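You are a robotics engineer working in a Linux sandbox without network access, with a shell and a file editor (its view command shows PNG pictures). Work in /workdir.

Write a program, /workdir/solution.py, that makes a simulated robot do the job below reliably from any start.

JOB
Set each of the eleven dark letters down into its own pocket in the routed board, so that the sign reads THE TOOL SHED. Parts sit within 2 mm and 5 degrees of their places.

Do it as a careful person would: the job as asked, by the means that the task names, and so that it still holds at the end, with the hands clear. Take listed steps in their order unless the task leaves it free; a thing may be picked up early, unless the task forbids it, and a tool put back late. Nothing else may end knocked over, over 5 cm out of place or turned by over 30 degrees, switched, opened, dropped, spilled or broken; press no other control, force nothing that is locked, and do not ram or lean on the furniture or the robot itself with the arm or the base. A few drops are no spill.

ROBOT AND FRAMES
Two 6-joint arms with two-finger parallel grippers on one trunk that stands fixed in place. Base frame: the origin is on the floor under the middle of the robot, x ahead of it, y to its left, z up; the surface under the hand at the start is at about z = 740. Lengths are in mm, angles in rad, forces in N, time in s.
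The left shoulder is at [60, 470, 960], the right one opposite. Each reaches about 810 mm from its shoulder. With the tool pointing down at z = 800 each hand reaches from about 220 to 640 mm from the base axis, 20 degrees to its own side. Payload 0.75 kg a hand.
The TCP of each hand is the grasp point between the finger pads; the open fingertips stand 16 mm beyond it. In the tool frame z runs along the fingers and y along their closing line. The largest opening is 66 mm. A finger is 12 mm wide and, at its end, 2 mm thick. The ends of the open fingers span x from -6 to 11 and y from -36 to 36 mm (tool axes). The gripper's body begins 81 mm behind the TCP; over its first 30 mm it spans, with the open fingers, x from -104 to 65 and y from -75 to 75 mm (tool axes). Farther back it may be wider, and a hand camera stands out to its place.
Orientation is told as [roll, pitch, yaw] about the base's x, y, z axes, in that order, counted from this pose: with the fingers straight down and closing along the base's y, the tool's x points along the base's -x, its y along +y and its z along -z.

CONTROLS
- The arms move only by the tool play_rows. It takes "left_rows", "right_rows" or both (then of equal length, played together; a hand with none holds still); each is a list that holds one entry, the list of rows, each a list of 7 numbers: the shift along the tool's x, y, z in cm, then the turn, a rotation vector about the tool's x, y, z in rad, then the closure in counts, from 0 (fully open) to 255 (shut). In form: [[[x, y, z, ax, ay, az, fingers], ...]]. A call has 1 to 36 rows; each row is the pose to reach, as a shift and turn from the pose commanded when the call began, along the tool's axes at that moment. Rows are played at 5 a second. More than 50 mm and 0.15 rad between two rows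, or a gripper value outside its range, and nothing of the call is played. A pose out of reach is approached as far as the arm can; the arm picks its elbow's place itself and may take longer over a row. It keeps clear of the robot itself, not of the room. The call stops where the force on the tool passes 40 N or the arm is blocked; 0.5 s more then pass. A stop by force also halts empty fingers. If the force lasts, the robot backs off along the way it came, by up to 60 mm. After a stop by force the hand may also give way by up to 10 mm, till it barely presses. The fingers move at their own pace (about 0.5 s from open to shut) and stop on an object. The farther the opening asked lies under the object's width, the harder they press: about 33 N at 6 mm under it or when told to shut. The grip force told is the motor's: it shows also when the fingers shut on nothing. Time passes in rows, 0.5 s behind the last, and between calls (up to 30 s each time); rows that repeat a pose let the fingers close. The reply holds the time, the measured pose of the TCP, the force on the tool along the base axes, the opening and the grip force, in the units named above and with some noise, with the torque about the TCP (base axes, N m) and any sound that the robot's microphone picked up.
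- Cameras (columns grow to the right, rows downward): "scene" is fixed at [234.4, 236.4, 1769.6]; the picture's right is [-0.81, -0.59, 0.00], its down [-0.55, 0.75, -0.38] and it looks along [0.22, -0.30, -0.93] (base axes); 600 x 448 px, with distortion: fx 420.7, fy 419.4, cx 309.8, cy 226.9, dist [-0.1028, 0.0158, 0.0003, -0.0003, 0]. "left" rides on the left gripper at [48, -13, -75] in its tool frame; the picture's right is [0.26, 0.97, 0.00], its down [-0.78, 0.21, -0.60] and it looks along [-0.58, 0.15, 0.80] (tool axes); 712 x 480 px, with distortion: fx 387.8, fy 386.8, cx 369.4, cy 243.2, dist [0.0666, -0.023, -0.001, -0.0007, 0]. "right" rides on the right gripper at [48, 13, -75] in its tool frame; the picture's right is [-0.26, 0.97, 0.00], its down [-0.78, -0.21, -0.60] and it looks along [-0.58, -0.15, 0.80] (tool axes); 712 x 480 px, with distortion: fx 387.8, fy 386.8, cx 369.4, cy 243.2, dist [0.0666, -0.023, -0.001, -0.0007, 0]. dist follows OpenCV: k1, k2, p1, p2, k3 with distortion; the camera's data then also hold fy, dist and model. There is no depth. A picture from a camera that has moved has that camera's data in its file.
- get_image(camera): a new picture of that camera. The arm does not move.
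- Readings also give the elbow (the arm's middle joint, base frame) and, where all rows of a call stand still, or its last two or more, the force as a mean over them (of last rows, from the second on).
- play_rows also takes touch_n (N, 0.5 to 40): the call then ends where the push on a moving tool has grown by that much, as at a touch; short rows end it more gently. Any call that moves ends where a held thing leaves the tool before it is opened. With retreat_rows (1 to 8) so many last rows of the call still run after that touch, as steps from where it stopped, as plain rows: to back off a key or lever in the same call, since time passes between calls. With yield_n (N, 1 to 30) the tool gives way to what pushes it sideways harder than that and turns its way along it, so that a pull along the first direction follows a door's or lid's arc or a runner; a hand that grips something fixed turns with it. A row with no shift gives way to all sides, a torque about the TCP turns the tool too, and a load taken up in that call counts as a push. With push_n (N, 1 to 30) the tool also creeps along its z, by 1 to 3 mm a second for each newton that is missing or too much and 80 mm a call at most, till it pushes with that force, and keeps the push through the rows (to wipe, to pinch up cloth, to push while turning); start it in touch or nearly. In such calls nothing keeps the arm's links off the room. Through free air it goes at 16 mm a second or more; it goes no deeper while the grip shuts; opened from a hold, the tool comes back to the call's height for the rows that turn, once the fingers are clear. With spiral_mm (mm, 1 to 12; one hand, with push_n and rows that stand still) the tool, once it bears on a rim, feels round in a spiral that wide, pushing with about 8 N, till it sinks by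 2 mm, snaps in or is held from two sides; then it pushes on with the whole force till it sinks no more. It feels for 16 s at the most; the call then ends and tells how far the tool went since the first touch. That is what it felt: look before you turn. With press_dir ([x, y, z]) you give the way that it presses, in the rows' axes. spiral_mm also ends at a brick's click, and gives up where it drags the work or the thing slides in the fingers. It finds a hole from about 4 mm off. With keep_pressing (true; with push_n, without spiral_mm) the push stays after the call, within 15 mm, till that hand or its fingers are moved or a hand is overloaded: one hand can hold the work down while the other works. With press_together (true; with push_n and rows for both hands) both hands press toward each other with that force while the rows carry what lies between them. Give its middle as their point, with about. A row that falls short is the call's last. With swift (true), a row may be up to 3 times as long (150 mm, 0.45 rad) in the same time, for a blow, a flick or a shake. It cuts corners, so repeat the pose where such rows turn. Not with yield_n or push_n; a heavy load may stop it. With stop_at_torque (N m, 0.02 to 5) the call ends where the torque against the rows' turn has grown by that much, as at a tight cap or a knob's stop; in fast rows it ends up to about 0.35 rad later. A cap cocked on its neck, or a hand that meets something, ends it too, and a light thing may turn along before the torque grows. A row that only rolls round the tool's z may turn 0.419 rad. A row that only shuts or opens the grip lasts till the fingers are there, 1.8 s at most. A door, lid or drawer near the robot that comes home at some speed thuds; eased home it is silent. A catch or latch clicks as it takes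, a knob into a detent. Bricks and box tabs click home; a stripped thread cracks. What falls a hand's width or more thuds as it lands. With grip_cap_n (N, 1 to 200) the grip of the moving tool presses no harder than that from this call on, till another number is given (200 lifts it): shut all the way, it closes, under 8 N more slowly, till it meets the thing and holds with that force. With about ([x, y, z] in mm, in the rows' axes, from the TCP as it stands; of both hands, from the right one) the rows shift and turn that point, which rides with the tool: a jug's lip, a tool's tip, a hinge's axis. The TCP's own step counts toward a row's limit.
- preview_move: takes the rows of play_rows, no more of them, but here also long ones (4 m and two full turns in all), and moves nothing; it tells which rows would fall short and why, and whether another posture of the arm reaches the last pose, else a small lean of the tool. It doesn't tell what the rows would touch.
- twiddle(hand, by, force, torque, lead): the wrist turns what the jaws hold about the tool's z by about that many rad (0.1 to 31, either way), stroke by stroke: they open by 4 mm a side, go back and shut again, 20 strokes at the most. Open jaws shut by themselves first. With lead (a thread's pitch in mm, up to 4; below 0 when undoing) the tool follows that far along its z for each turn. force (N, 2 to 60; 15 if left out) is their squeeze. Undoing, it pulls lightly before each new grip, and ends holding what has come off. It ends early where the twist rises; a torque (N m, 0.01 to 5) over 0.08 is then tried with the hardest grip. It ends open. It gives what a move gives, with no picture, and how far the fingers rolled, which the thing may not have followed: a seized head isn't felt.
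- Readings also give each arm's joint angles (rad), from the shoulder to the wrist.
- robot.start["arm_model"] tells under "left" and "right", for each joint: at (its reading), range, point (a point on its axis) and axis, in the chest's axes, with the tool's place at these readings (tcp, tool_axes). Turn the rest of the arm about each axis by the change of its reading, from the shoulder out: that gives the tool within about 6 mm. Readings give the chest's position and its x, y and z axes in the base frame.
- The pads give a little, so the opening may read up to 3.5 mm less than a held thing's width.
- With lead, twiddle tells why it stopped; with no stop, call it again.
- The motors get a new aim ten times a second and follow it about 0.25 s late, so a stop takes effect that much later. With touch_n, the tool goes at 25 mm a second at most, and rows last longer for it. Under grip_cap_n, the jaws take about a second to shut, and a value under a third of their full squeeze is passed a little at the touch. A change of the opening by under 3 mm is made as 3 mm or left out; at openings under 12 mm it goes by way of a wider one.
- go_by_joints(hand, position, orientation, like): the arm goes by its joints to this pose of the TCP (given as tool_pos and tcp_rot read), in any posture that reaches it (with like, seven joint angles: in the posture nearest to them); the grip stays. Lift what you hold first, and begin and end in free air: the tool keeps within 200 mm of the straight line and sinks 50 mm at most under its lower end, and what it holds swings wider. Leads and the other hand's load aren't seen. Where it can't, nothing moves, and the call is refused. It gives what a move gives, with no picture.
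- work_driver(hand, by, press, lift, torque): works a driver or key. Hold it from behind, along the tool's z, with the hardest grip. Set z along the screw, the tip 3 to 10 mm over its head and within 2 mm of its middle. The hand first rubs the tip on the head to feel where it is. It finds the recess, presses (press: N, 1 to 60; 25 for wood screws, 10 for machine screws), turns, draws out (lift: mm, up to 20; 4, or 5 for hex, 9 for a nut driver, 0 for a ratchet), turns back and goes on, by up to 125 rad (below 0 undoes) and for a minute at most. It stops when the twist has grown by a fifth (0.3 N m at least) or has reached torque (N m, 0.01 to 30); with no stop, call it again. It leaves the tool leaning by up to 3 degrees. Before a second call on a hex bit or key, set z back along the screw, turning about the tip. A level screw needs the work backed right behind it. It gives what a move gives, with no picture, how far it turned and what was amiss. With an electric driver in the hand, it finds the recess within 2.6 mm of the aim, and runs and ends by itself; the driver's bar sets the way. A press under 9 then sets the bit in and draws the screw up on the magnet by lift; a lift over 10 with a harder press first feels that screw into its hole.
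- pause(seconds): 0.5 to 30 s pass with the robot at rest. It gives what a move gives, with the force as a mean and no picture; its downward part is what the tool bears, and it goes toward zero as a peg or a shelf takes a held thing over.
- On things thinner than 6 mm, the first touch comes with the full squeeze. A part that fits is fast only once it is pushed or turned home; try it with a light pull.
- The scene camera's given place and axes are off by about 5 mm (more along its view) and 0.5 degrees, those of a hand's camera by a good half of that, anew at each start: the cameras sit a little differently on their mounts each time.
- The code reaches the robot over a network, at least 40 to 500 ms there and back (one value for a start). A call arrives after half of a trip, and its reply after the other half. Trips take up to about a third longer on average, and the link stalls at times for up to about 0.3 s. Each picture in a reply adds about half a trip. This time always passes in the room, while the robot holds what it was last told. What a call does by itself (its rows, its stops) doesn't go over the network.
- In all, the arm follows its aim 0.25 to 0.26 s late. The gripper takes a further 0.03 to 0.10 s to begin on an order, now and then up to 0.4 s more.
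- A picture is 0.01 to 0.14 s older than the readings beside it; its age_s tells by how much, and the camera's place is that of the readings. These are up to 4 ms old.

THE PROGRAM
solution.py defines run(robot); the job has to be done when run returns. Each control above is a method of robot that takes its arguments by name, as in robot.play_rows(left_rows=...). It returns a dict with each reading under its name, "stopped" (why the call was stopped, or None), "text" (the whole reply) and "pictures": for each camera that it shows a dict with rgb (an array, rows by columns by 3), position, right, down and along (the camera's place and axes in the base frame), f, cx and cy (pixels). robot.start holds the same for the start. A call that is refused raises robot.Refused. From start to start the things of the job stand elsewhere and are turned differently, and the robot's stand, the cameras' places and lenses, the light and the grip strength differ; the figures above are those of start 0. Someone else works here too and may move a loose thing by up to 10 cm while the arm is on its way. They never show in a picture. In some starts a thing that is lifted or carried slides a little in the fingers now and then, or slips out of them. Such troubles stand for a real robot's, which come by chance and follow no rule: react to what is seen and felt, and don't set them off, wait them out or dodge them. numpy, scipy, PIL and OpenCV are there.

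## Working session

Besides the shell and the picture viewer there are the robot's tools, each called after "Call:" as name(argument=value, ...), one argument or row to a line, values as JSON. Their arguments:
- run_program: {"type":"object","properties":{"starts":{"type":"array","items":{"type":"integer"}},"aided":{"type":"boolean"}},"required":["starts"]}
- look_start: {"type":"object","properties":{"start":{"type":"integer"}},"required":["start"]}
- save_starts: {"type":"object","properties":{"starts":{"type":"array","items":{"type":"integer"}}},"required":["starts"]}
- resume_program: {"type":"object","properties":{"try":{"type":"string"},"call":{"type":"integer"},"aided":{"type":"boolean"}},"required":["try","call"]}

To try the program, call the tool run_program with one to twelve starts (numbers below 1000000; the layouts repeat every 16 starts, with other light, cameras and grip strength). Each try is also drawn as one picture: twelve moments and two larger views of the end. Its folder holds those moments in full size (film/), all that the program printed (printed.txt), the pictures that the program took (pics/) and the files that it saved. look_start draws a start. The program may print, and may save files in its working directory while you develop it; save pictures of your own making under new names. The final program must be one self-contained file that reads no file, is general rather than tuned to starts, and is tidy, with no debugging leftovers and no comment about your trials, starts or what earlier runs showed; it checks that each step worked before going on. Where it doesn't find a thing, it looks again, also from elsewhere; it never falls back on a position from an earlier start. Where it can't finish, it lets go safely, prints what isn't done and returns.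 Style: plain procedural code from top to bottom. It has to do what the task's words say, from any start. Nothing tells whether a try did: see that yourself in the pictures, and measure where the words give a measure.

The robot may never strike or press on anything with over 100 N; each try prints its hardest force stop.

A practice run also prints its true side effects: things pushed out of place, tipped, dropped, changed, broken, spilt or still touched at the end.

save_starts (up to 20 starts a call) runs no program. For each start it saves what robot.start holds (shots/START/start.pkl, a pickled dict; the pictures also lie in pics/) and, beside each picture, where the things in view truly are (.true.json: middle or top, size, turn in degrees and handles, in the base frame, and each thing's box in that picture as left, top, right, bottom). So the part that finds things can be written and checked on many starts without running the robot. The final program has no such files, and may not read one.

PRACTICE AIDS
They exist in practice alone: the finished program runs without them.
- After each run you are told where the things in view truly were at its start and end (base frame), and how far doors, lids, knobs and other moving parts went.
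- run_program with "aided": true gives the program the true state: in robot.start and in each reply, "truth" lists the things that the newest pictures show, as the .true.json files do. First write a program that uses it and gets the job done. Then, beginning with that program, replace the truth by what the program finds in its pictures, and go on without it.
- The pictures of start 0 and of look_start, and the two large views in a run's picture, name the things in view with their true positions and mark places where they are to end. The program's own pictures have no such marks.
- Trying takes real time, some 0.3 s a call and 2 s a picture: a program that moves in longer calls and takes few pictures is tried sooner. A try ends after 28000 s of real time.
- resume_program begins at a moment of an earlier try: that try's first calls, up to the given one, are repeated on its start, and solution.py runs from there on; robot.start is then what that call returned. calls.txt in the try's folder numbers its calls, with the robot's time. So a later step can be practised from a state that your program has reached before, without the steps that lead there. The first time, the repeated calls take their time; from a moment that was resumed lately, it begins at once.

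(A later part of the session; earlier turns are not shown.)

```bash
cd /workdir; cat src/a_geom.py src/b_cam.py src/c_board.py
```

```text
"""Sets eleven letters into the pockets of a routed board, so that it reads THE TOOL SHED.

Poses are 4 x 4 matrices in the base frame; lengths are in mm.
"""
import cv2
import numpy as np
from scipy.ndimage import map_coordinates
from scipy.spatial.transform import Rotation

# ---------------------------------------------------------------- the things of the job

TABLE_Z = 740.0
THICK = 18.0            # of the letters and of the board
POCKET_DEPTH = 6.0
PLAY = 0.4              # between a letter and the wall of its pocket

# Outlines about a letter's middle, with the material to the left of each edge.
OUTLINES = {
    "T": [[(-4.5, -23), (4.5, -23), (4.5, 14), (16, 14), (16, 23), (-16, 23), (-16, 14), (-4.5, 14)]],
    "H": [[(-16, -23), (-7, -23), (-7, -4.5), (7, -4.5), (7, -23), (16, -23), (16, 23), (7, 23),
           (7, 4.5), (-7, 4.5), (-7, 23), (-16, 23)]],
    "E": [[(-16, -23), (16, -23), (16, -14), (-7, -14), (-7, -4.5), (10, -4.5), (10, 4.5), (-7, 4.5),
           (-7, 14), (16, 14), (16, 23), (-16, 23)]],
    "L": [[(-16, -23), (16, -23), (16, -14), (-7, -14), (-7, 23), (-16, 23)]],
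    "S": [[(-16, -23), (9, -23), (16, -16), (16, -2.5), (9, 4.5), (-7, 4.5), (-7, 14), (16, 14), (16, 23),
           (-9, 23), (-16, 16), (-16, 2.5), (-9, -4.5), (7, -4.5), (7, -14), (-16, -14)]],
    "O": [[(-8, -23), (8, -23), (16, -15), (16, 15), (8, 23), (-8, 23), (-16, 15), (-16, -15)],
          [(-7, -11), (-7, 11), (-4, 14), (4, 14), (7, 11), (7, -11), (4, -14), (-4, -14)]],
    "D": [[(-16, -23), (5, -23), (16, -12), (16, 12), (5, 23), (-16, 23)],
          [(-7, 14), (1, 14), (7, 8), (7, -8), (1, -14), (-7, -14)]],
}
HALF_TURN_ALIKE = "HOS"

# The pockets in reading order, about the middle of the board's top.
POCKETS = [("T", -143, 36), ("H", -99, 36), ("E", -55, 36),
           ("T", 11, 36), ("O", 55, 36), ("O", 99, 36), ("L", 143, 36),
           ("S", -66, -36), ("H", -22, -36), ("E", 22, -36), ("D", 66, -36)]
BOARD_RIM = [(-178, -90), (178, -90), (190, -78), (190, 78), (178, 90), (-178, 90), (-190, 78), (-190, -78)]
DIAMONDS = [[(x - 22, -36), (x, -44), (x + 22, -36), (x, -28)] for x in (-118, 118)]
BORDER = (178.5, 78.5)  # half sizes of the printed border line, which is 2 mm wide


# ---------------------------------------------------------------- poses

def turn(vector):
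    return cv2.Rodrigues(np.asarray(vector, float))[0]


def turn_of(R):
    return Rotation.from_matrix(R).as_rotvec()


def frame(p=(0, 0, 0), R=np.eye(3)):
    T = np.eye(4)
    T[:3, :3], T[:3, 3] = R, p
    return T


def flat(x, y, z, yaw):
    return frame((x, y, z), turn((0, 0, yaw)))


def inverse(T):
    return frame(-T[:3, :3].T @ T[:3, 3], T[:3, :3].T)


def carry(T, points):
    return np.asarray(points, float) @ T[:3, :3].T + T[:3, 3]


def moved(T, step):
    """T shifted by step[:3] and turned about its own origin by step[3:], in the base's axes."""
    return frame(T[:3, 3] + step[:3], turn(step[3:]) @ T[:3, :3])


def raised(T, height):
    return frame(T[:3, 3] + (0, 0, height), T[:3, :3])


def step_between(A, B):
    return np.concatenate([B[:3, 3] - A[:3, 3], turn_of(B[:3, :3] @ A[:3, :3].T)])


def yaw_of(T):
    return np.arctan2(T[1, 0], T[0, 0])


def tilt_of(T):
    return np.arccos(np.clip(T[2, 2], -1, 1))


def unit(v):
    return v / np.maximum(np.linalg.norm(v, axis=-1, keepdims=True), 1e-9)


def sides_of(loops):
    """Starts and ends of all edges of some closed outlines."""
    loops = [np.array(loop, float) for loop in loops]
    return np.vstack(loops), np.vstack([np.roll(loop, -1, 0) for loop in loops])


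def points_along(starts, ends, spacing, margin):
    """Points spread over straight edges, each with its edge's direction and number."""
    points, ways, numbers = [], [], []
    for number, (a, b) in enumerate(zip(starts, ends)):
        length = np.linalg.norm(b - a)
        count = max(1, int(round((length - 2 * margin) / spacing)))
        for s in margin + (np.arange(count) + 0.5) * (length - 2 * margin) / count:
            points.append(a + (b - a) * s / length)
            ways.append((b - a) / length)
            numbers.append(number)
    return np.array(points), np.array(ways), np.array(numbers)


def at_height(points, z):
    return np.column_stack([points, np.full(len(points), float(z))])


# ---------------------------------------------------------------- cameras and edge fitting

def camera_pose(picture):
    u, _, vt = np.linalg.svd(np.array([picture["right"], picture["down"], picture["along"]], float).T)
    return frame(picture["position"], u @ vt)


def make_view(picture, pose):
    """A picture with its lens, its pose and the mask of the pixels that show the room."""
    rgb = np.asarray(picture["rgb"], np.float32)
    return {"pose": pose, "rgb": rgb,
            "focal": np.array([picture["f"], picture.get("fy", picture["f"])], float),
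            "centre": np.array([picture["cx"], picture["cy"]], float),
            "dist": np.array(picture.get("dist", np.zeros(5)), float),
            "grey": cv2.GaussianBlur(rgb[..., :2].mean(2), (0, 0), 0.7),
            "free": np.ones(rgb.shape[:2], np.uint8)}


def project(view, points):
    q = (np.asarray(points, float) - view["pose"][:3, 3]) @ view["pose"][:3, :3]
    depth = np.maximum(q[..., 2], 1.0)
    x, y = q[..., 0] / depth, q[..., 1] / depth
    k1, k2, p1, p2, k3 = view["dist"]
    r2 = np.minimum(x * x + y * y, 2.0)
    gain = 1 + r2 * (k1 + r2 * (k2 + r2 * k3))
    bent = np.stack([x * gain + 2 * p1 * x * y + p2 * (r2 + 2 * x * x),
                     y * gain + p1 * (r2 + 2 * y * y) + 2 * p2 * x * y], -1)
    return np.where(q[..., 2:] > 1.0, bent * view["focal"] + view["centre"], -1e4)


def on_plane(view, pixel, z):
    """Where the ray through a pixel meets a level plane, or None."""
    lens = np.array([[view["focal"][0], 0, view["centre"][0]], [0, view["focal"][1], view["centre"][1]], [0, 0, 1]])
    x, y = cv2.undistortPoints(np.array([[pixel]], float), lens, view["dist"]).ravel()
    ray = view["pose"][:3, :3] @ (x, y, 1)
    if ray[2] > -0.05:
        return None
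    return view["pose"][:3, 3] + ray * (z - view["pose"][2, 3]) / ray[2]


def sample(image, pixels):
    return map_coordinates(image, [pixels[..., 1], pixels[..., 0]], order=1, mode="nearest")


def within(mask, pixels):
    """Which pixels lie inside the picture and on the mask."""
    x, y = np.rint(pixels[..., 0]).astype(int), np.rint(pixels[..., 1]).astype(int)
    inside = (x >= 1) & (y >= 1) & (x < mask.shape[1] - 1) & (y < mask.shape[0] - 1)
    return inside & (mask[np.clip(y, 0, mask.shape[0] - 1), np.clip(x, 0, mask.shape[1] - 1)] > 0)


def paint_hull(mask, pixels, value):
    corners = np.rint(np.clip(pixels, -5000, 5000) * 8).astype(np.int32)
    cv2.fillConvexPoly(mask, cv2.convexHull(corners), value, shift=3)


def edge_geometry(view, points, ways, pivot):
    """Pixels of edge points, the normals there (to the right of the edge, seen from the camera),
    and how far the edges move along them for a step of the thing about the pivot."""
    pixels = project(view, points)
    slope = np.stack([project(view, points + 0.05 * axis) - pixels for axis in np.eye(3)], -1) / 0.05
    along = unit(np.einsum("nij,nj->ni", slope, ways))
    normals = np.column_stack([-along[:, 1], along[:, 0]])
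    pull = np.einsum("ni,nij->nj", normals, slope)
    return pixels, normals, np.hstack([pull, np.cross(points - pivot, pull)])


def best_peaks(strength, offsets, reach):
    """The offset and height of the best peak in each row, with a liking for near ones."""
    inner = strength[:, 1:-1]
    peaks = (inner >= strength[:, :-2]) & (inner > strength[:, 2:])
    liking = np.where(peaks, inner, 0) * np.exp(-0.5 * (offsets[1:-1] / reach) ** 2)
    rows, at = np.arange(len(strength)), liking.argmax(1) + 1
    before, top, after = strength[rows, at - 1], strength[rows, at], strength[rows, at + 1]
    fine = np.clip(0.5 * (before - after) / np.minimum(before - 2 * top + after, -1e-9), -1, 1)
    return offsets[at] + fine * (offsets[1] - offsets[0]), np.where(liking.max(1) > 0, top, 0)


def find_bright_edges(view, pixels, normals, reach):
    """Offsets to edges that get brighter along their normals, and weights for them."""
    offsets = np.arange(-reach - 1.5, reach + 1.51, 0.5)
    profile = sample(view["grey"], pixels[:, None] + offsets[:, None] * normals[:, None])
    rise = (profile[:, 4:] - profile[:, :-4]) / (profile.max(1, keepdims=True) + 10)
    found, height = best_peaks(rise, offsets[2:-2], reach)
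    return found, np.clip((height - 0.06) / 0.1, 0, 1)


def robust_step(rows, offsets, weights, scale, stiffness, strayed):
    """The step that brings edges to where they were found; a spring holds it near the first guess."""
    step = np.zeros(rows.shape[1])
    for sharpness in (0.3, 0.6, 1, 1, 1):
        w = weights / (1 + (sharpness * (offsets - rows @ step) / scale) ** 2) ** 2 / scale ** 2
        step = np.linalg.solve((rows.T * w) @ rows + stiffness, rows.T @ (w * offsets) - stiffness @ strayed)
    return step


def fit_edges(view, pose, edges_at, finder, reaches, stiffness, mask):
    """Moves a thing's pose till its edges lie on those of the picture.

    Returns the pose, the share of the edge points that found their edge, and their number.
    """
    first, share, count = pose, 0.0, 0
    for reach in reaches:
        points, ways = edges_at(pose)
        pixels, normals, rows = edge_geometry(view, carry(pose, points), ways @ pose[:3, :3].T, pose[:3, 3])
        seen = within(mask, pixels + reach * normals) & within(mask, pixels - reach * normals)
        count = int(seen.sum())
        if count < 10:
            return pose, 0.0, count
        offsets, weights = finder(view, pixels[seen], normals[seen], reach)
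        step = robust_step(rows[seen], offsets, weights, 0.35 * reach, stiffness, step_between(first, pose))
        pose = moved(pose, step)
        share = float(np.mean(weights * np.exp(-0.5 * ((offsets - rows[seen] @ step) / 0.7) ** 2)))
    return pose, share, count


def springs(shift, angle):
    return np.diag(1 / np.concatenate([np.broadcast_to(shift, 3), np.radians(np.broadcast_to(angle, 3))]) ** 2)


# ---------------------------------------------------------------- seeing the board

def board_edges():
    """Edge points of the board's top, with the darker side to their left."""
    loops = [np.array(loop) + (x, y) for kind, x, y in POCKETS for loop in OUTLINES[kind]]
    points, ways, _ = points_along(*sides_of(loops), 2.5, 1.2)
    parts = [(points + PLAY * np.column_stack([ways[:, 1], -ways[:, 0]]), ways),
             points_along(*sides_of(DIAMONDS), 2.5, 3)[:2],
             points_along(*sides_of([BOARD_RIM[::-1]]), 6, 3)[:2]]
    for grown, order in ((1, 1), (-1, -1)):
        loop = np.array([(-1, -1), (1, -1), (1, 1), (-1, 1)])[::order] * (np.array(BORDER) + grown)
        parts.append(points_along(*sides_of([loop]), 6, 14)[:2])
    return tuple(at_height(np.vstack(part), 0) for part in zip(*parts))


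BOARD_EDGES = board_edges()


def band_pass(image, mask, cell):
    def blurred(width):
        return (cv2.GaussianBlur(image * mask, (0, 0), width / cell)
                / (cv2.GaussianBlur(mask, (0, 0), width / cell) + 1e-3))
    return (blurred(2.0) - blurred(9.0)) * mask


def board_pattern(cell):
    """The board's light and dark as a plan, with so many mm to a pixel."""
    half = np.array([204, 104]) // cell
    plan = np.zeros(2 * half[::-1] + 1, np.uint8)

    def fill(loops, value):
        corners = [np.rint((np.array(loop) / cell + half) * 8).astype(np.int32) for loop in loops]
        cv2.fillPoly(plan, corners, value, cv2.LINE_AA, 3)

    fill([BOARD_RIM], 255)
    fill(DIAMONDS, 0)
    for kind, x, y in POCKETS:
        fill([np.array(loop) + (x, y) for loop in OUTLINES[kind]], 0)
    return band_pass(plan.astype(np.float32), np.ones(plan.shape, np.float32), cell), half


def search_board(view, guess, reach, turns, cell=2):
    """The level pose within reach of a guess at which the board's plan matches best, and how well."""
    pattern, half = board_pattern(cell)
    extra = int(reach // cell)
    u, v = np.meshgrid(*[np.arange(-h - extra, h + extra + 1) * float(cell) for h in half])
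    grid = np.stack([u, v, 0 * u], -1)
    light = np.log(view["grey"] + 15)
    best, best_pose = -1.0, guess
    for angle in turns:
        pose = guess @ flat(0, 0, 0, angle)
        pixels = project(view, carry(pose, grid))
        mask = within(view["free"], pixels).astype(np.float32)
        plan = band_pass(cv2.remap(light, pixels.astype(np.float32), None, cv2.INTER_LINEAR), mask, cell)
        plan = np.clip(plan, -0.4, 0.4)
        match = cv2.matchTemplate(plan, pattern, cv2.TM_CCORR)
        wanted = cv2.matchTemplate(mask, pattern ** 2, cv2.TM_CCORR) + 0.03 * (pattern ** 2).sum()
        present = cv2.matchTemplate(plan ** 2, np.ones_like(pattern), cv2.TM_CCORR) + 1.0
        _, score, _, (i, j) = cv2.minMaxLoc(match / np.sqrt(wanted * present))
        if score > best:
            best, best_pose = score, pose @ frame(((i - extra) * cell, (j - extra) * cell, 0))
    return best_pose, best


def fit_board(view, guess, mask, reaches):
    return fit_edges(view, guess, lambda pose: BOARD_EDGES, find_bright_edges, reaches, springs(10, 3), mask)
```

```bash
cd /workdir; cat src/d_arm.py src/e_fingers.py src/f_letters.py
```

```text
# ---------------------------------------------------------------- the arms' geometry

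SHOULDERS = {"left": np.array([60.0, 470.0, 960.0]), "right": np.array([60.0, -470.0, 960.0])}
UPPER_ARM, UPPER_ARM_BEND, FOREARM, HAND = 305.85, 0.196, 300.0, 199.8
JOINT_LOW = np.array([-2.0, -1.7, 0.30, -2.9, 0.25, -2.9])
JOINT_HIGH = np.array([2.0, 1.2, 3.0, 2.9, 2.1, 2.9])
FINGERS_DOWN = np.diag([-1.0, 1.0, -1.0])
TIP = np.array([2.6, 0.0, 16.0])    # the point between the fingertips, in the tool's frame
FULL_GAP = 66.0

# How far the joints' zeros, the arm's base and the tool may lie from where they are read.
ERROR_SPREAD = np.array([0.015, 0.006, 0.008, 0.04, 0.03, 0.05] + [8] * 3 + [0.006, 0.006, 0.02]
                        + [1] * 3 + [0.005] * 3)


def about_y(angle):
    c, s = np.cos(angle), np.sin(angle)
    return np.array([[c, 0, s], [0, 1, 0], [-s, 0, c]])


def about_z(angle):
    c, s = np.cos(angle), np.sin(angle)
    return np.array([[c, -s, 0], [s, c, 0], [0, 0, 1]])


def tool_of(side, q):
    """The tool's pose by the six joint angles."""
    swing = about_z(q[0])
    fore = swing @ about_y(q[1] + q[2])
    R = fore @ about_z(q[3]) @ about_y(q[4]) @ about_z(q[5])
    elbow = SHOULDERS[side] + UPPER_ARM * swing @ about_y(q[1] + UPPER_ARM_BEND)[:, 2]
    return frame(elbow + FOREARM * fore[:, 2] + HAND * R[:, 2], R)


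def joints_of(side, T):
    """The joint angles for a pose of the tool, elbow up; out of reach the arm is stretched."""
    wrist = T[:3, 3] - HAND * T[:3, 2] - SHOULDERS[side]
    bend = np.arccos(np.clip((wrist @ wrist - UPPER_ARM ** 2 - FOREARM ** 2) / (2 * UPPER_ARM * FOREARM), -1, 1))
    swing = np.arctan2(wrist[1], wrist[0])
    lift = (np.arctan2(np.hypot(wrist[0], wrist[1]), wrist[2]) - UPPER_ARM_BEND
            - np.arctan2(FOREARM * np.sin(bend), UPPER_ARM + FOREARM * np.cos(bend)))
    M = (about_z(swing) @ about_y(lift + bend + UPPER_ARM_BEND)).T @ T[:3, :3]
    return np.array([swing, lift, bend + UPPER_ARM_BEND, np.arctan2(M[1, 2], M[0, 2]),
                     np.arccos(np.clip(M[2, 2], -1, 1)), np.arctan2(M[2, 1], -M[2, 0])])


def read_tool(reading, side):
    R = Rotation.from_euler("xyz", reading[side + "_tcp_rot"]).as_matrix() @ FINGERS_DOWN
    return frame(reading[side + "_tool_pos"], R)


def mounting_errors(errors):
    middle = np.array([450.0, 0.0, TABLE_Z])
    base = frame(middle + errors[6:9], turn(errors[9:12])) @ frame(-middle)
    return base, frame(errors[12:15], turn(errors[15:18]))


def true_tool(side, q, errors):
    """Where the tool truly is when the joints read q."""
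    base, tool = mounting_errors(errors)
    return base @ tool_of(side, q + errors[:6]) @ tool


def joints_for(arm, T):
    """What the joints read when the tool truly is at T."""
    base, tool = mounting_errors(arm["errors"])
    return joints_of(arm["side"], inverse(base) @ T @ inverse(tool)) - arm["errors"][:6]


def reach_margin(arm, T):
    q = joints_for(arm, T)
    return min((q - JOINT_LOW).min(), (JOINT_HIGH - q).min())


def learn_errors(arm, q, seen_tool, spread):
    """Adds a sighting of the tool's true pose to the arm's calibration, and fits that anew."""
    arm["sightings"].append((q, seen_tool, spread * np.array([1, 1, 1, 0.004, 0.004, 0.004])))
    errors = arm["errors"]
    for _ in range(2):
        normal, pull = np.diag(ERROR_SPREAD ** -2.0), -errors / ERROR_SPREAD ** 2
        for joints, seen, sigma in arm["sightings"]:
            now = true_tool(arm["side"], joints, errors)
            rows = np.array([step_between(now, true_tool(arm["side"], joints, errors + nudge))
                             for nudge in np.eye(18) * 1e-4]) / 1e-4 / sigma
            miss = step_between(now, seen) / sigma
            weight = 1 / (1 + miss @ miss / 200) if len(arm["sightings"]) > 6 else 1
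            normal, pull = normal + weight * rows @ rows.T, pull + weight * rows @ miss
        errors = errors + np.linalg.solve(normal, pull)
    arm["errors"] = errors


# ---------------------------------------------------------------- seeing the fingers

# A finger in the tool's frame, with y counted outward from its tip's inner face.
FINGER_HULLS = [np.array([(-2.3, 0, 16), (7.5, 0, 16), (7.5, 2.1, 16), (-26.2, 6.6, -50), (-26.2, 32, -50),
                          (19, 26.6, -40), (22, 5.6, -40), (15, 6.6, -58)]),
                np.array([(30, 6, -46), (30, 45, -46), (36, 7, -56), (36, 45, -56), (0, 6, -50), (0, 45, -50)])]
FINGER_EDGES = (np.array([(-22.6, 5.6, -40), (-2.3, 0, 16), (7.5, 2.1, 16)]),
                np.array([(-2.3, 0, 16), (7.5, 0, 16), (13.8, 15.7, -15)]))


def on_finger(points, sign, gap):
    return (points + (0, gap / 2, 0)) * (1, sign, 1)


def finger_mask(view, mount, gap, margin):
    """The pixels that the fingers leave free."""
    mask = np.ones(view["free"].shape, np.uint8)
    for sign in (-1, 1):
        for hull in FINGER_HULLS:
            paint_hull(mask, project(dict(view, pose=mount), on_finger(hull, sign, gap)), 0)
    return cv2.erode(mask, np.ones((2 * margin + 1,) * 2, np.uint8))


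def finger_edges(gap):
    """Points on the fingers' outlines as the camera sees them, with the finger to their left."""
    points, ways, _ = points_along(*FINGER_EDGES, 1.5, 1.0)
    return (np.vstack([on_finger(points, sign, gap) for sign in (-1, 1)]),
            np.vstack([ways * (1, sign, 1) * -sign for sign in (-1, 1)]))


def fit_mount(views, gaps, mount):
    """The camera's pose in the tool's frame, from pictures of the fingers before a light ground.

    Returns it with the share of the fingers' outline that was found.
    """
    views, edges = [dict(view, pose=mount) for view in views], [finger_edges(gap) for gap in gaps]
    steps = np.arange(-10, 10.1, 1.25)
    shifts = np.stack(np.meshgrid(steps, steps, steps * 1.4), -1).reshape(-1, 3)
    score = 0
    for view, (points, ways) in zip(views, edges):
        normals = edge_geometry(view, points, ways, TIP)[1]
        pixels, light = project(view, points + shifts[:, None]), np.log(view["grey"] + 10)
        contrast = sample(light, pixels + 5 * normals) - sample(light, pixels - 5 * normals)
        score = score + np.clip(contrast, -0.8, 0.8).mean(1)
    tool, share = frame(TIP + shifts[score.argmax()]), 0.0
    for reach in (8, 6, 4, 3, 2, 2):
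        parts = []
        for view, (points, ways) in zip(views, edges):
            pixels, normals, rows = edge_geometry(view, carry(tool, points - TIP), ways @ tool[:3, :3].T, tool[:3, 3])
            seen = within(np.ones_like(view["free"]), pixels)
            parts.append((rows[seen], *find_bright_edges(view, pixels[seen], normals[seen], reach)))
        rows, offsets, weights = (np.concatenate(part) for part in zip(*parts))
        step = robust_step(rows, offsets, weights, 0.35 * reach, springs(5, 0.1), step_between(frame(TIP), tool))
        tool = moved(tool, step)
        share = float(np.mean(weights * (np.abs(offsets - rows @ step) < 1)))
    return inverse(tool @ frame(-TIP)) @ mount, share


# ---------------------------------------------------------------- seeing the letters

def letter_model(kind):
    """A letter's outline edges, and points on all edges of the solid."""
    starts, ends = sides_of(OUTLINES[kind])
    points, ways, _ = points_along(starts, ends, 2.0, 0.8)
    befores = np.vstack([np.roll(loop, 1, 0) for loop in OUTLINES[kind]])
    corner_ways = unit(unit(ends - starts) + unit(starts - befores))
    heights = np.linspace(-6.5, 6.5, 6)
    outward = np.vstack([ways, ways] + [corner_ways] * len(heights))[:, ::-1] * (1, -1)
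    return {"starts": starts, "ends": ends, "outward": outward,
            "points": np.vstack([at_height(points, THICK / 2), at_height(points, -THICK / 2)]
                                + [at_height(starts, z) for z in heights]),
            "ways": np.vstack([at_height(ways, 0)] * 2 + [np.tile((0, 0, 1.0), (len(starts) * len(heights), 1))]),
            "corners": np.vstack([at_height(starts, THICK / 2), at_height(starts, -THICK / 2)])}


MODELS = {kind: letter_model(kind) for kind in OUTLINES}


def cross2(a, b):
    return a[..., 0] * b[..., 1] - a[..., 1] * b[..., 0]


def visible_edges(view, kind, pose):
    """The points on a letter's edges that the letter itself doesn't hide."""
    model = MODELS[kind]
    points = model["points"]
    rays = carry(inverse(pose), view["pose"][:3, 3]) - points
    walls = (model["ends"] - model["starts"])[None]
    to_wall = model["starts"][None] - (points[:, :2] + 0.05 * model["outward"])[:, None]
    slant = cross2(rays[:, None], walls) + 1e-9
    on_ray, on_wall = cross2(to_wall, walls) / slant, cross2(to_wall, rays[:, None]) / slant
    height = points[:, 2:] + on_ray * rays[:, 2:]
    hidden = ((on_ray > 0) & (on_wall >= 0) & (on_wall <= 1) & (np.abs(height) < THICK / 2)).any(1)
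    return points[~hidden], model["ways"][~hidden]


def paint_letter(mask, kind, pixels, value=1):
    """Paints a letter's silhouette from the pixels of its corners."""
    corners = np.rint(np.clip(pixels, -5000, 5000) * 8).astype(np.int32).reshape(2, -1, 2)
    loops = np.split(corners, np.cumsum([len(loop) for loop in OUTLINES[kind]])[:-1], 1)
    cv2.fillPoly(mask, [np.ascontiguousarray(loop[0]) for loop in loops], value, shift=3)
    for top, bottom in loops:
        for wall in np.stack([top, np.roll(top, -1, 0), np.roll(bottom, -1, 0), bottom], 1):
            cv2.fillConvexPoly(mask, wall, value, shift=3)


def silhouette(view, kind, pose):
    mask = np.zeros_like(view["free"])
    pixels = project(view, carry(pose, MODELS[kind]["corners"]))
    if pixels.min() > -5000:
        paint_letter(mask, kind, pixels)
    return mask


def grown(mask, margin):
    return cv2.dilate(mask, cv2.getStructuringElement(cv2.MORPH_ELLIPSE, (2 * margin + 1,) * 2))


def find_colour_edges(view, pixels, normals, reach):
    """Offsets to edges of any kind in brightness or colour, and weights for them."""
    if "tints" not in view:
        r, g, b = np.moveaxis(cv2.GaussianBlur(view["rgb"], (0, 0), 0.8), 2, 0)
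        view["tints"] = [(r + g + b) / 3, 1.2 * (r - g), 1.2 * (g - b)]
    offsets = np.arange(-reach - 1.5, reach + 1.51, 0.5)
    across = pixels[:, None] + offsets[:, None] * normals[:, None]
    spots = across + np.array([-1.5, 0, 1.5])[:, None, None, None] * (normals[:, ::-1] * (1, -1))[:, None]
    profile = np.array([sample(tint, spots).mean(0) for tint in view["tints"]])
    change = np.linalg.norm(profile[..., 4:] - profile[..., :-4], axis=0) / (profile[0].mean(1, keepdims=True) + 15)
    found, height = best_peaks(change, offsets[2:-2], reach)
    return found, np.clip((height - 0.035) / 0.06, 0, 1)


def fit_letter(view, kind, guess, reaches, stiffness, mask=None):
    return fit_edges(view, guess, lambda pose: visible_edges(view, kind, pose), find_colour_edges,
                     reaches, stiffness, view["free"] if mask is None else mask)


def hues(view):
    light = np.log(cv2.GaussianBlur(view["rgb"], (0, 0), 1.5) + 4)
    return np.stack([light[..., 0] - light[..., 1], light[..., 1] - light[..., 2], light[..., 1]], -1)


def letter_likeness(view, table_hue):
    """From -1 for table or board to 1 for a letter, which is less yellow; 0 on the fingers."""
    red, yellow, light = np.moveaxis(hues(view) - table_hue, 2, 0)
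    matt, glossy = red - 0.4 * yellow - 0.007 * light - 0.047, red - yellow - 0.06
    evidence = np.maximum(matt, glossy) / 0.025 - 20 * np.clip(light - 0.15, 0, 1)
    return (np.clip(evidence, -1, 1) * view["free"]).astype(np.float32)


def pixels_per_mm(view, point):
    return view["focal"][0] / max(20.0, (point - view["pose"][:3, 3]) @ view["pose"][:3, 2])


def match_silhouettes(view, likeness, spot, floor, shapes, reach):
    """Poses at which the silhouettes of the shapes cover most letter pixels near a spot on a level floor.

    A shape is a kind of letter with the attitude that it rests in.
    """
    zoom = 1.0 / pixels_per_mm(view, spot)
    middle, half = project(view, spot), 42
    size = 2 * (half + reach) + 1
    warp = np.column_stack([np.eye(2) * zoom, half + reach - zoom * middle])
    patch = cv2.warpAffine(cv2.GaussianBlur(likeness, (0, 0), 0.4 / zoom), warp, (size, size))
    matches = []
    for kind, attitude in shapes:
        corners = MODELS[kind]["corners"] @ attitude.T
        z = floor - corners[:, 2].min()
        centre = on_plane(view, middle, z)
        if centre is None:
            continue
        alike = kind in HALF_TURN_ALIKE and abs(attitude[2, 2]) > 0.9
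        yaws = np.radians(np.arange(0, 180 if alike else 360, 10))
        scores, places = [], []
        for yaw in yaws:
            stamp = np.zeros((2 * half + 1,) * 2, np.float32)
            paint_letter(stamp, kind, (project(view, corners @ about_z(yaw).T + centre) - middle) * zoom + half)
            _, score, _, place = cv2.minMaxLoc(cv2.matchTemplate(patch, stamp, cv2.TM_CCORR))
            scores.append(score)
            places.append(on_plane(view, middle + (np.array(place) - reach) / zoom, z))
        for i, score in enumerate(scores):
            if score >= max(scores[i - 1], scores[(i + 1) % len(scores)]) and places[i] is not None:
                matches.append((score, kind, frame(places[i], about_z(yaws[i]) @ attitude)))
    return sorted(matches, key=lambda match: -match[0])


def judge_letter(view, likeness, kind, guess, stiffness):
    """Fits a letter near a guess and tells how well it explains the picture."""
    scale = pixels_per_mm(view, guess[:3, 3])
    reaches = [max(2.0, round(scale * mm)) for mm in (3, 2.2, 1.5, 1, 0.7, 0.5)]
    mask = view["free"] & (likeness != 0)
    pose, share, count = fit_letter(view, kind, guess, reaches, stiffness, mask)
    inside = silhouette(view, kind, pose)
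    rim = (grown(inside, int(3 * scale) + 2) > grown(inside, 1)) & (mask > 0)
    covered = likeness[(inside & mask) > 0]
    outline = project(view, carry(pose, MODELS[kind]["points"]))
    fill = covered.mean() if len(covered) else -1.0
    spill = np.clip(likeness[rim], 0, 1).mean() if rim.any() else 1.0
    return {"kind": kind, "pose": pose, "edges": share, "fill": fill, "scale": scale,
            "seen": float(within(mask, outline).mean()), "score": share + 0.5 * fill - spill}


RESTING = springs((8, 8, 0.4), (0.2, 0.2, 10))
FACE_UP = [(kind, np.eye(3)) for kind in OUTLINES]


def identify(view, likeness, spot, floor, shapes, reach):
    """The letter that best explains the picture near a spot, with its lead over other readings."""
    matches = match_silhouettes(view, likeness, spot, floor, shapes, reach)
    matches = [match for match in matches[:14] if match[0] > max(60, 0.7 * matches[0][0])]
    fits = sorted((judge_letter(view, likeness, kind, pose, RESTING) for _, kind, pose in matches),
                  key=lambda fit: -fit["score"])
    if not fits:
        return None
    rivals = [fit["score"] for fit in fits if fit["kind"] != fits[0]["kind"]
              or misfit(fit["kind"], fit["pose"], fits[0]["pose"])[1] > np.radians(20)]
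    return dict(fits[0], lead=fits[0]["score"] - max(rivals + [0.0]))


def symmetries(kind):
    """The turns that leave a letter looking the same."""
    turns = [np.eye(3)]
    if kind in HALF_TURN_ALIKE:
        turns.append(np.diag([-1.0, -1.0, 1.0]))
    if kind in "THO":
        turns.append(np.diag([-1.0, 1.0, -1.0]))
    if kind in "EDHO":
        turns.append(np.diag([1.0, -1.0, -1.0]))
    return [frame(R=R) for R in turns]


def misfit(kind, pose, goal):
    """How far a letter is from a pose, in mm and in rad."""
    angle = min(np.linalg.norm(step_between(pose @ same, goal)[3:]) for same in symmetries(kind))
    return np.linalg.norm(pose[:3, 3] - goal[:3, 3]), angle
```

```bash
cd /workdir; cat src/g_motion.py src/h_plan.py src/i_travel.py
```

```text
# ---------------------------------------------------------------- moving an arm

def sag(q):
    """How far their weight pulls the joints beyond their aims."""
    swing = about_z(q[0])
    fore = swing @ about_y(q[1] + q[2])
    fingers = tool_of("left", q)[:3, 2]
    upper, lower, hand = np.sin(q[1] + UPPER_ARM_BEND), np.sin(q[1] + q[2]), fingers @ swing[:, 0]
    torque = np.cross(fingers, (0, 0, -1))
    return 1e-3 * np.array([0, 11.5 * upper + 14 * lower + 4 * hand, 7 * lower + 2 * hand,
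                            9.5 * torque @ fore[:, 2], 6.8 * torque @ (fore @ about_z(q[3]))[:, 1], 0])


def friction(q):
    """How far an aim has to lead a joint before that moves."""
    return 1e-3 * np.array([2.5, 8 + 13 * abs(np.sin(q[1] + UPPER_ARM_BEND)), 8, 2.5, 4, 4.5])


def take_reading(arm, reply):
    side = arm["side"]
    arm["q"] = joints_of(side, read_tool(reply, side))
    arm["gap"] = reply[side + "_finger_gap"]
    arm["force"] = np.array(reply[side + "_ft_force"], float)


def tool_now(arm):
    return true_tool(arm["side"], arm["q"], arm["errors"])


def go_by_joints(robot, arm, aim):
    """Goes to joint aims in free air. Afterwards the commanded pose is known again."""
    T = tool_of(arm["side"], aim)
    angles = Rotation.from_matrix(T[:3, :3] @ FINGERS_DOWN).as_euler("xyz")
    like = np.insert(aim * ([-1, 1, 1, -1, 1, -1] if arm["side"] == "left" else 1), 2, 0)
    reply = robot.go_by_joints(hand=arm["side"], position=T[:3, 3].tolist(), orientation=angles.tolist(),
                               like=like.tolist())
    take_reading(arm, reply)
    arm["aim"] = aim


def play(robot, arm, aims, **options):
    """Plays joint aims as rows; returns why the robot stopped early, or None."""
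    side, path = arm["side"], [arm["aim"]]
    for aim in aims:
        step = step_between(tool_of(side, path[-1]), tool_of(side, aim))
        count = 1 + int(max(np.linalg.norm(step[:3]) / 45, np.linalg.norm(step[3:]) / 0.14))
        path.extend(np.linspace(path[-1], aim, count + 1)[1:])
    for first in range(1, len(path), 36):
        back = inverse(tool_of(side, arm["aim"]))
        steps = [back @ tool_of(side, aim) for aim in path[first:first + 36]]
        rows = [[*(step[:3, 3] / 10).tolist(), *turn_of(step[:3, :3]).tolist(), arm["closure"]] for step in steps]
        reply = robot.play_rows(**{side + "_rows": [rows]}, **options)
        take_reading(arm, reply)
        if reply["stopped"]:
            arm["aim"] = arm["q"]
            return reply["stopped"]
        arm["aim"] = path[first + len(rows) - 1]
    return None


def follow(robot, arm, path):
    """Leads the joints along a path, against their sag and their friction."""
    way = np.clip((arm["aim"] - arm["q"] + sag(arm["q"]) - arm["bias"]) / friction(arm["q"]), -1, 1)
    start, aims = arm["q"], []
    for before, q in zip([start] + list(path), path):
        way = np.clip(way + (q - before) / (0.001, 0.0005, 0.003, 0.002, 0.002, 0.002), -1, 1)
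        aims.append(q - sag(q) + friction(q) * way + arm["bias"])
    stopped = play(robot, arm, aims)
    if not stopped:
        miss = np.clip(path[-1] - arm["q"], -0.012, 0.012)
        arm["bias"] = np.clip(0.9 * arm["bias"] + miss * (0.4, 0.6, 0.3, 0.3, 0.3, 0.3), -0.02, 0.02)
    return stopped


def straight_path(arm, start, goal, pace):
    """Joint angles along a straight way of the tool, with so many mm to a row."""
    step = step_between(start, goal)
    count = 1 + int(max(np.linalg.norm(step[:3]) / pace, np.linalg.norm(step[3:]) / 0.1))
    return [joints_for(arm, moved(start, step * k / count)) for k in range(1, count + 1)]


def go_straight(robot, arm, goal, pace):
    return follow(robot, arm, straight_path(arm, tool_now(arm), goal, pace))


def settle(robot, arm, goal, slack, tries):
    """Corrects till the tool is within a slack (mm along x, y and z, and rad) of a goal."""
    for _ in range(tries):
        miss = step_between(tool_now(arm), goal)
        if (np.abs(miss[:3]) < slack[:3]).all() and (np.abs(miss[3:]) < slack[3:]).all():
            return True
        if go_straight(robot, arm, goal, 5):
            return False
    return False


def set_gap(robot, arm, gap):
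    arm["closure"] = int(np.clip(round(255 * (1 - gap / FULL_GAP)), 0, 255))
    play(robot, arm, [arm["aim"]] * 2)


def look(robot, arm):
    """A view from the hand's camera, placed by the arm's calibration."""
    picture = robot.get_image(camera=arm["side"])["pictures"][arm["side"]]
    view = make_view(picture, tool_now(arm) @ arm["mount"])
    view["free"] = finger_mask(view, arm["mount"], arm["gap"], 4)
    return view


# ---------------------------------------------------------------- planning grips

# Where a letter has two faces opposite each other: the closing line, its middle, and the width there.
GRIPS = {
    "T": [("y", (0, 0), 46), ("x", (0, -5), 9)],
    "H": [("x", (0, 0), 32), ("y", (-11.5, 0), 46), ("y", (11.5, 0), 46)],
    "E": [("y", (-2, 0), 46), ("x", (0, 18.5), 32), ("x", (0, -18.5), 32)],
    "L": [("y", (-11.5, 0), 46), ("x", (-11.5, 5), 9)],
    "S": [("y", (0, 0), 46)],
    "O": [("x", (0, 0), 32), ("y", (0, 0), 46)],
    "D": [("x", (0, 0), 32), ("y", (-5, 0), 46)],
}
GRIP_HEIGHT = 10.5      # of the fingertips over a letter's underside
LEANS = np.radians(np.arange(-32, 45, 4))   # about the closing line; below zero the camera is on top
CARRY_Z = 815.0         # the fingertips travel at least this high
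CARD_SIZE = (420.0, 193.0, 265.0)


def box_points(low, high, spacing):
    """Points all over the faces of a box."""
    axes = [np.linspace(a, b, 2 + int((b - a) / spacing)) for a, b in zip(low, high)]
    grid = np.stack(np.meshgrid(*axes), -1).reshape(-1, 3)
    return grid[((grid == low) | (grid == high)).any(1)]


BODY_POINTS = np.vstack([box_points((-104, -75, -150), (70, 75, -81), 24), box_points((25, -38, -95), (76, 38, -66), 24)])
FINGER_POINTS = points_along(FINGER_HULLS[0][[0, 0, 1, 2]], FINGER_HULLS[0][[3, 4, 6, 5]], 5, -2.5)[0]


def grips_of(kind):
    """The ways to hold a letter: the tool's pose in the letter's frame, with the width and the lean."""
    grips = []
    for line, middle, width in GRIPS[kind]:
        for yaw in np.array([0, np.pi]) + (np.pi / 2 if line == "x" else 0):
            for lean in LEANS:
                R = about_z(yaw) @ about_y(-lean) @ FINGERS_DOWN
                tool = frame(np.array([*middle, GRIP_HEIGHT - THICK / 2]) - R @ TIP, R)
                grips.append({"tool": tool, "width": width, "lean": lean, "off": np.hypot(*middle)})
    return grips


def distance_to_box(points, pose, half):
    outside = np.abs(carry(inverse(pose), points)) - half
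    return (np.linalg.norm(np.maximum(outside, 0), axis=1) + np.minimum(outside.max(1), 0)).min()


def distance_to_card(world, points):
    """The card leans back from its front foot, which is the x axis of its frame."""
    x, y, z = carry(inverse(world["card"]), points).T
    slope = np.arctan2(CARD_SIZE[2], 0.68 * CARD_SIZE[1])
    outside = np.stack([np.abs(x) - CARD_SIZE[0] / 2, z * np.cos(slope) - y * np.sin(slope), z - CARD_SIZE[2]], 1)
    return (np.linalg.norm(np.maximum(outside, 0), axis=1) + np.minimum(outside.max(1), 0)).min()


def clearance(world, points, spared):
    """How far points keep from the board, the card and the letters, but for the spared one."""
    nearest = min(distance_to_box(points, raised(world["board"], -THICK), (190, 90, THICK)),
                  distance_to_card(world, points) - 12)
    for letter in world["letters"]:
        if letter is not spared and np.linalg.norm(points - letter["pose"][:3, 3], axis=1).min() < nearest + 30:
            nearest = min(nearest, distance_to_box(points, letter["pose"], (16, 23, THICK / 2)))
    return nearest


def pose_cost(world, arm, tool, gap, spared):
    """How awkward it is to come down to a pose with the fingers so far open; infinite where it can't be done."""
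    margin = min(reach_margin(arm, tool), reach_margin(arm, raised(tool, 45)))
    if margin < 0.03:
        return np.inf
    body = carry(tool, BODY_POINTS)
    body_room = min(clearance(world, body, spared), body[:, 2].min() - TABLE_Z)
    fingers = carry(tool, np.vstack([on_finger(FINGER_POINTS, sign, gap) for sign in (-1, 1)]))
    finger_room = clearance(world, fingers, spared)
    if body_room < 8 or finger_room < 0.3:
        return np.inf
    return 0.15 / margin + 15 / body_room + 1 / finger_room


def opening_for(width):
    return min(FULL_GAP, width + 20)


def pick_cost(world, arm, letter, pose, grip):
    return pose_cost(world, arm, pose @ grip["tool"], opening_for(grip["width"]), letter)


def grip_cost(grip):
    return 2 * (grip["lean"] + 0.15) ** 2 + grip["off"] / 20


def seat_of(world, pocket):
    """The pose of a letter that sits in a pocket."""
    _, x, y = POCKETS[pocket]
    return world["board"] @ frame((x, y, THICK / 2 - POCKET_DEPTH))


def seatings(world, arm, letter, pocket):
    """The grips with which an arm can set a letter into a pocket, each with the letter's pose there and a cost."""
    found = []
    for same in symmetries(letter["kind"])[:2 if letter["kind"] in HALF_TURN_ALIKE else 1]:
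        seat = seat_of(world, pocket) @ same
        for grip in grips_of(letter["kind"]):
            cost = pose_cost(world, arm, seat @ grip["tool"], grip["width"] + 4, letter)
            if np.isfinite(cost):
                found.append({"arm": arm, "grip": grip, "goal": seat, "cost": cost + grip_cost(grip)})
    return found


def cheapest(world, letter, pose, moves):
    """The best of some moves when the letter is picked up from a pose, or None."""
    best = None
    for move in sorted(moves, key=lambda move: move["cost"]):
        if best and move["cost"] > best["cost"]:
            break
        cost = move["cost"] + pick_cost(world, move["arm"], letter, pose, move["grip"])
        if np.isfinite(cost) and (best is None or cost < best["cost"]):
            best = dict(move, cost=cost)
    return best


# ---------------------------------------------------------------- getting about

def room_for(world, arm, q):
    """How far the hand, with anything in it, keeps from the things on the table."""
    tool = true_tool(arm["side"], q, arm["errors"])
    load = carry(tool, box_points((-30, -36, 0), (30, 36, 36), 36))
    points = np.vstack([carry(tool, BODY_POINTS), load])
    return min(clearance(world, points, arm["held"]), points[:, 2].min() - TABLE_Z)


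def swing_path(world, arm, start, goal):
    """Joint angles from one posture to another, drawn up and in on the way as far as needed."""
    def path(lift, fold, count):
        part = np.linspace(0, 1, count + 1)[1:, None]
        return start + (goal - start) * part + np.sin(np.pi * part) * (0, -lift, fold, 0, 0, 0)

    wanted = min(30, room_for(world, arm, start) - 2, room_for(world, arm, goal) - 2)
    best = None
    for lift, fold in ((0, 0), (0.1, 0.08), (0.2, 0.3), (0.3, 0.3), (0.45, 0.7), (0.7, 0.9)):
        room = min(room_for(world, arm, q) for q in path(lift, fold, 14))
        if best is None or room > best[0]:
            best = (room, lift, fold)
        if room >= wanted:
            break
    poses = [tool_of(arm["side"], q) for q in [start, *path(*best[1:], 14)]]
    steps = np.array([step_between(a, b) for a, b in zip(poses, poses[1:])])
    rows = 14 * max(np.linalg.norm(steps[:, :3], axis=1).max() / 36, np.linalg.norm(steps[:, 3:], axis=1).max() / 0.13)
    return list(path(*best[1:], 1 + int(rows)))


def aloft(tool):
    return raised(tool, max(0.0, CARRY_Z - carry(tool, TIP)[2]))


def travel(robot, world, arm, goal):
    """Goes straight up, across, and straight down to a goal; tells whether nothing stopped the arm."""
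    now = tool_now(arm)
    path = straight_path(arm, now, aloft(now), 15)
    path += swing_path(world, arm, path[-1], joints_for(arm, aloft(goal)))
    path += straight_path(arm, aloft(goal), goal, 12)
    return not follow(robot, arm, path + path[-1:])


def park_pose(side):
    return frame((290, 330 if side == "left" else -330, 1010), FINGERS_DOWN)


def hand_pose(x, y, z, yaw, lean):
    """A pose of the tool with its yaw and its lean about the closing line in degrees."""
    return frame((x, y, z), about_z(np.radians(yaw)) @ about_y(-np.radians(lean)) @ FINGERS_DOWN)


# ---------------------------------------------------------------- calibrating against the board

def board_mask(world, view, arm):
    """The pixels in which neither the fingers nor any letter hide the board."""
    covered = np.zeros_like(view["free"])
    for letter in world["letters"]:
        pose = tool_now(arm) @ letter["hold"] if letter is arm["held"] else letter["pose"]
        if letter is arm["held"] or pose[2, 3] > TABLE_Z + THICK:
            covered |= grown(silhouette(view, letter["kind"], pose), int(2 + 1.5 * pixels_per_mm(view, pose[:3, 3])))
    return view["free"] & (1 - covered)


def sight_board(world, arm, view, doubt):
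    """Puts a view in its true place by the board in it, which may be so many mm from where it is expected.

    Returns how many edge points bear that out, 0 if the board wasn't found.
    """
    board = world["board"]
    if doubt > 5:
        board = search_board(view, board, doubt, np.radians(np.arange(-8, 9, 2)))[0]
    board, share, count = fit_board(view, board, view["free"], (10, 8, 6, 4, 3, 2, 2))
    if share < 0.6 or count < 80:
        return 0
    view["pose"] = world["board"] @ inverse(board) @ view["pose"]
    return count


def learn_from(arm, view, count):
    learn_errors(arm, arm["q"], view["pose"] @ inverse(arm["mount"]), 0.25 * max(1, 500 / count))


def calibrate(robot, world, arm):
    """Finds the camera's place on the hand and the arm's errors; tells whether that worked."""
    out = 1 if arm["side"] == "left" else -1
    x, y = world["board"][:2, 3]
    for shift in (0, -25, 25):
        travel(robot, world, arm, hand_pose(x - 55 + shift, y + out * 70, 820, 0, -10))
        views, gaps = [], []
        for gap in (32, FULL_GAP):
            set_gap(robot, arm, gap)
            views.append(look(robot, arm))
            gaps.append(arm["gap"])
        arm["mount"], share = fit_mount(views, gaps, arm["mount"])
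        if share > 0.6:
            break
    else:
        return False
    for ahead, aside, z, yaw, lean in ((-55, 70, 830, 0, -10), (-20, 40, 855, 85, -28), (-70, 110, 880, 20, -22),
                                       (-90, 150, 920, -45, -5), (-50, 70, 845, -55, 22), (-10, 150, 870, -100, 10),
                                       (30, 90, 860, -150, -28)):
        tool = hand_pose(x + ahead, y + out * aside, z, out * yaw, lean)
        if reach_margin(arm, tool) > 0 and travel(robot, world, arm, tool):
            view = look(robot, arm)
            count = sight_board(world, arm, view, 44 if len(arm["sightings"]) < 3 else 16)
            if count:
                learn_from(arm, view, count)
    return len(arm["sightings"]) >= 4
```

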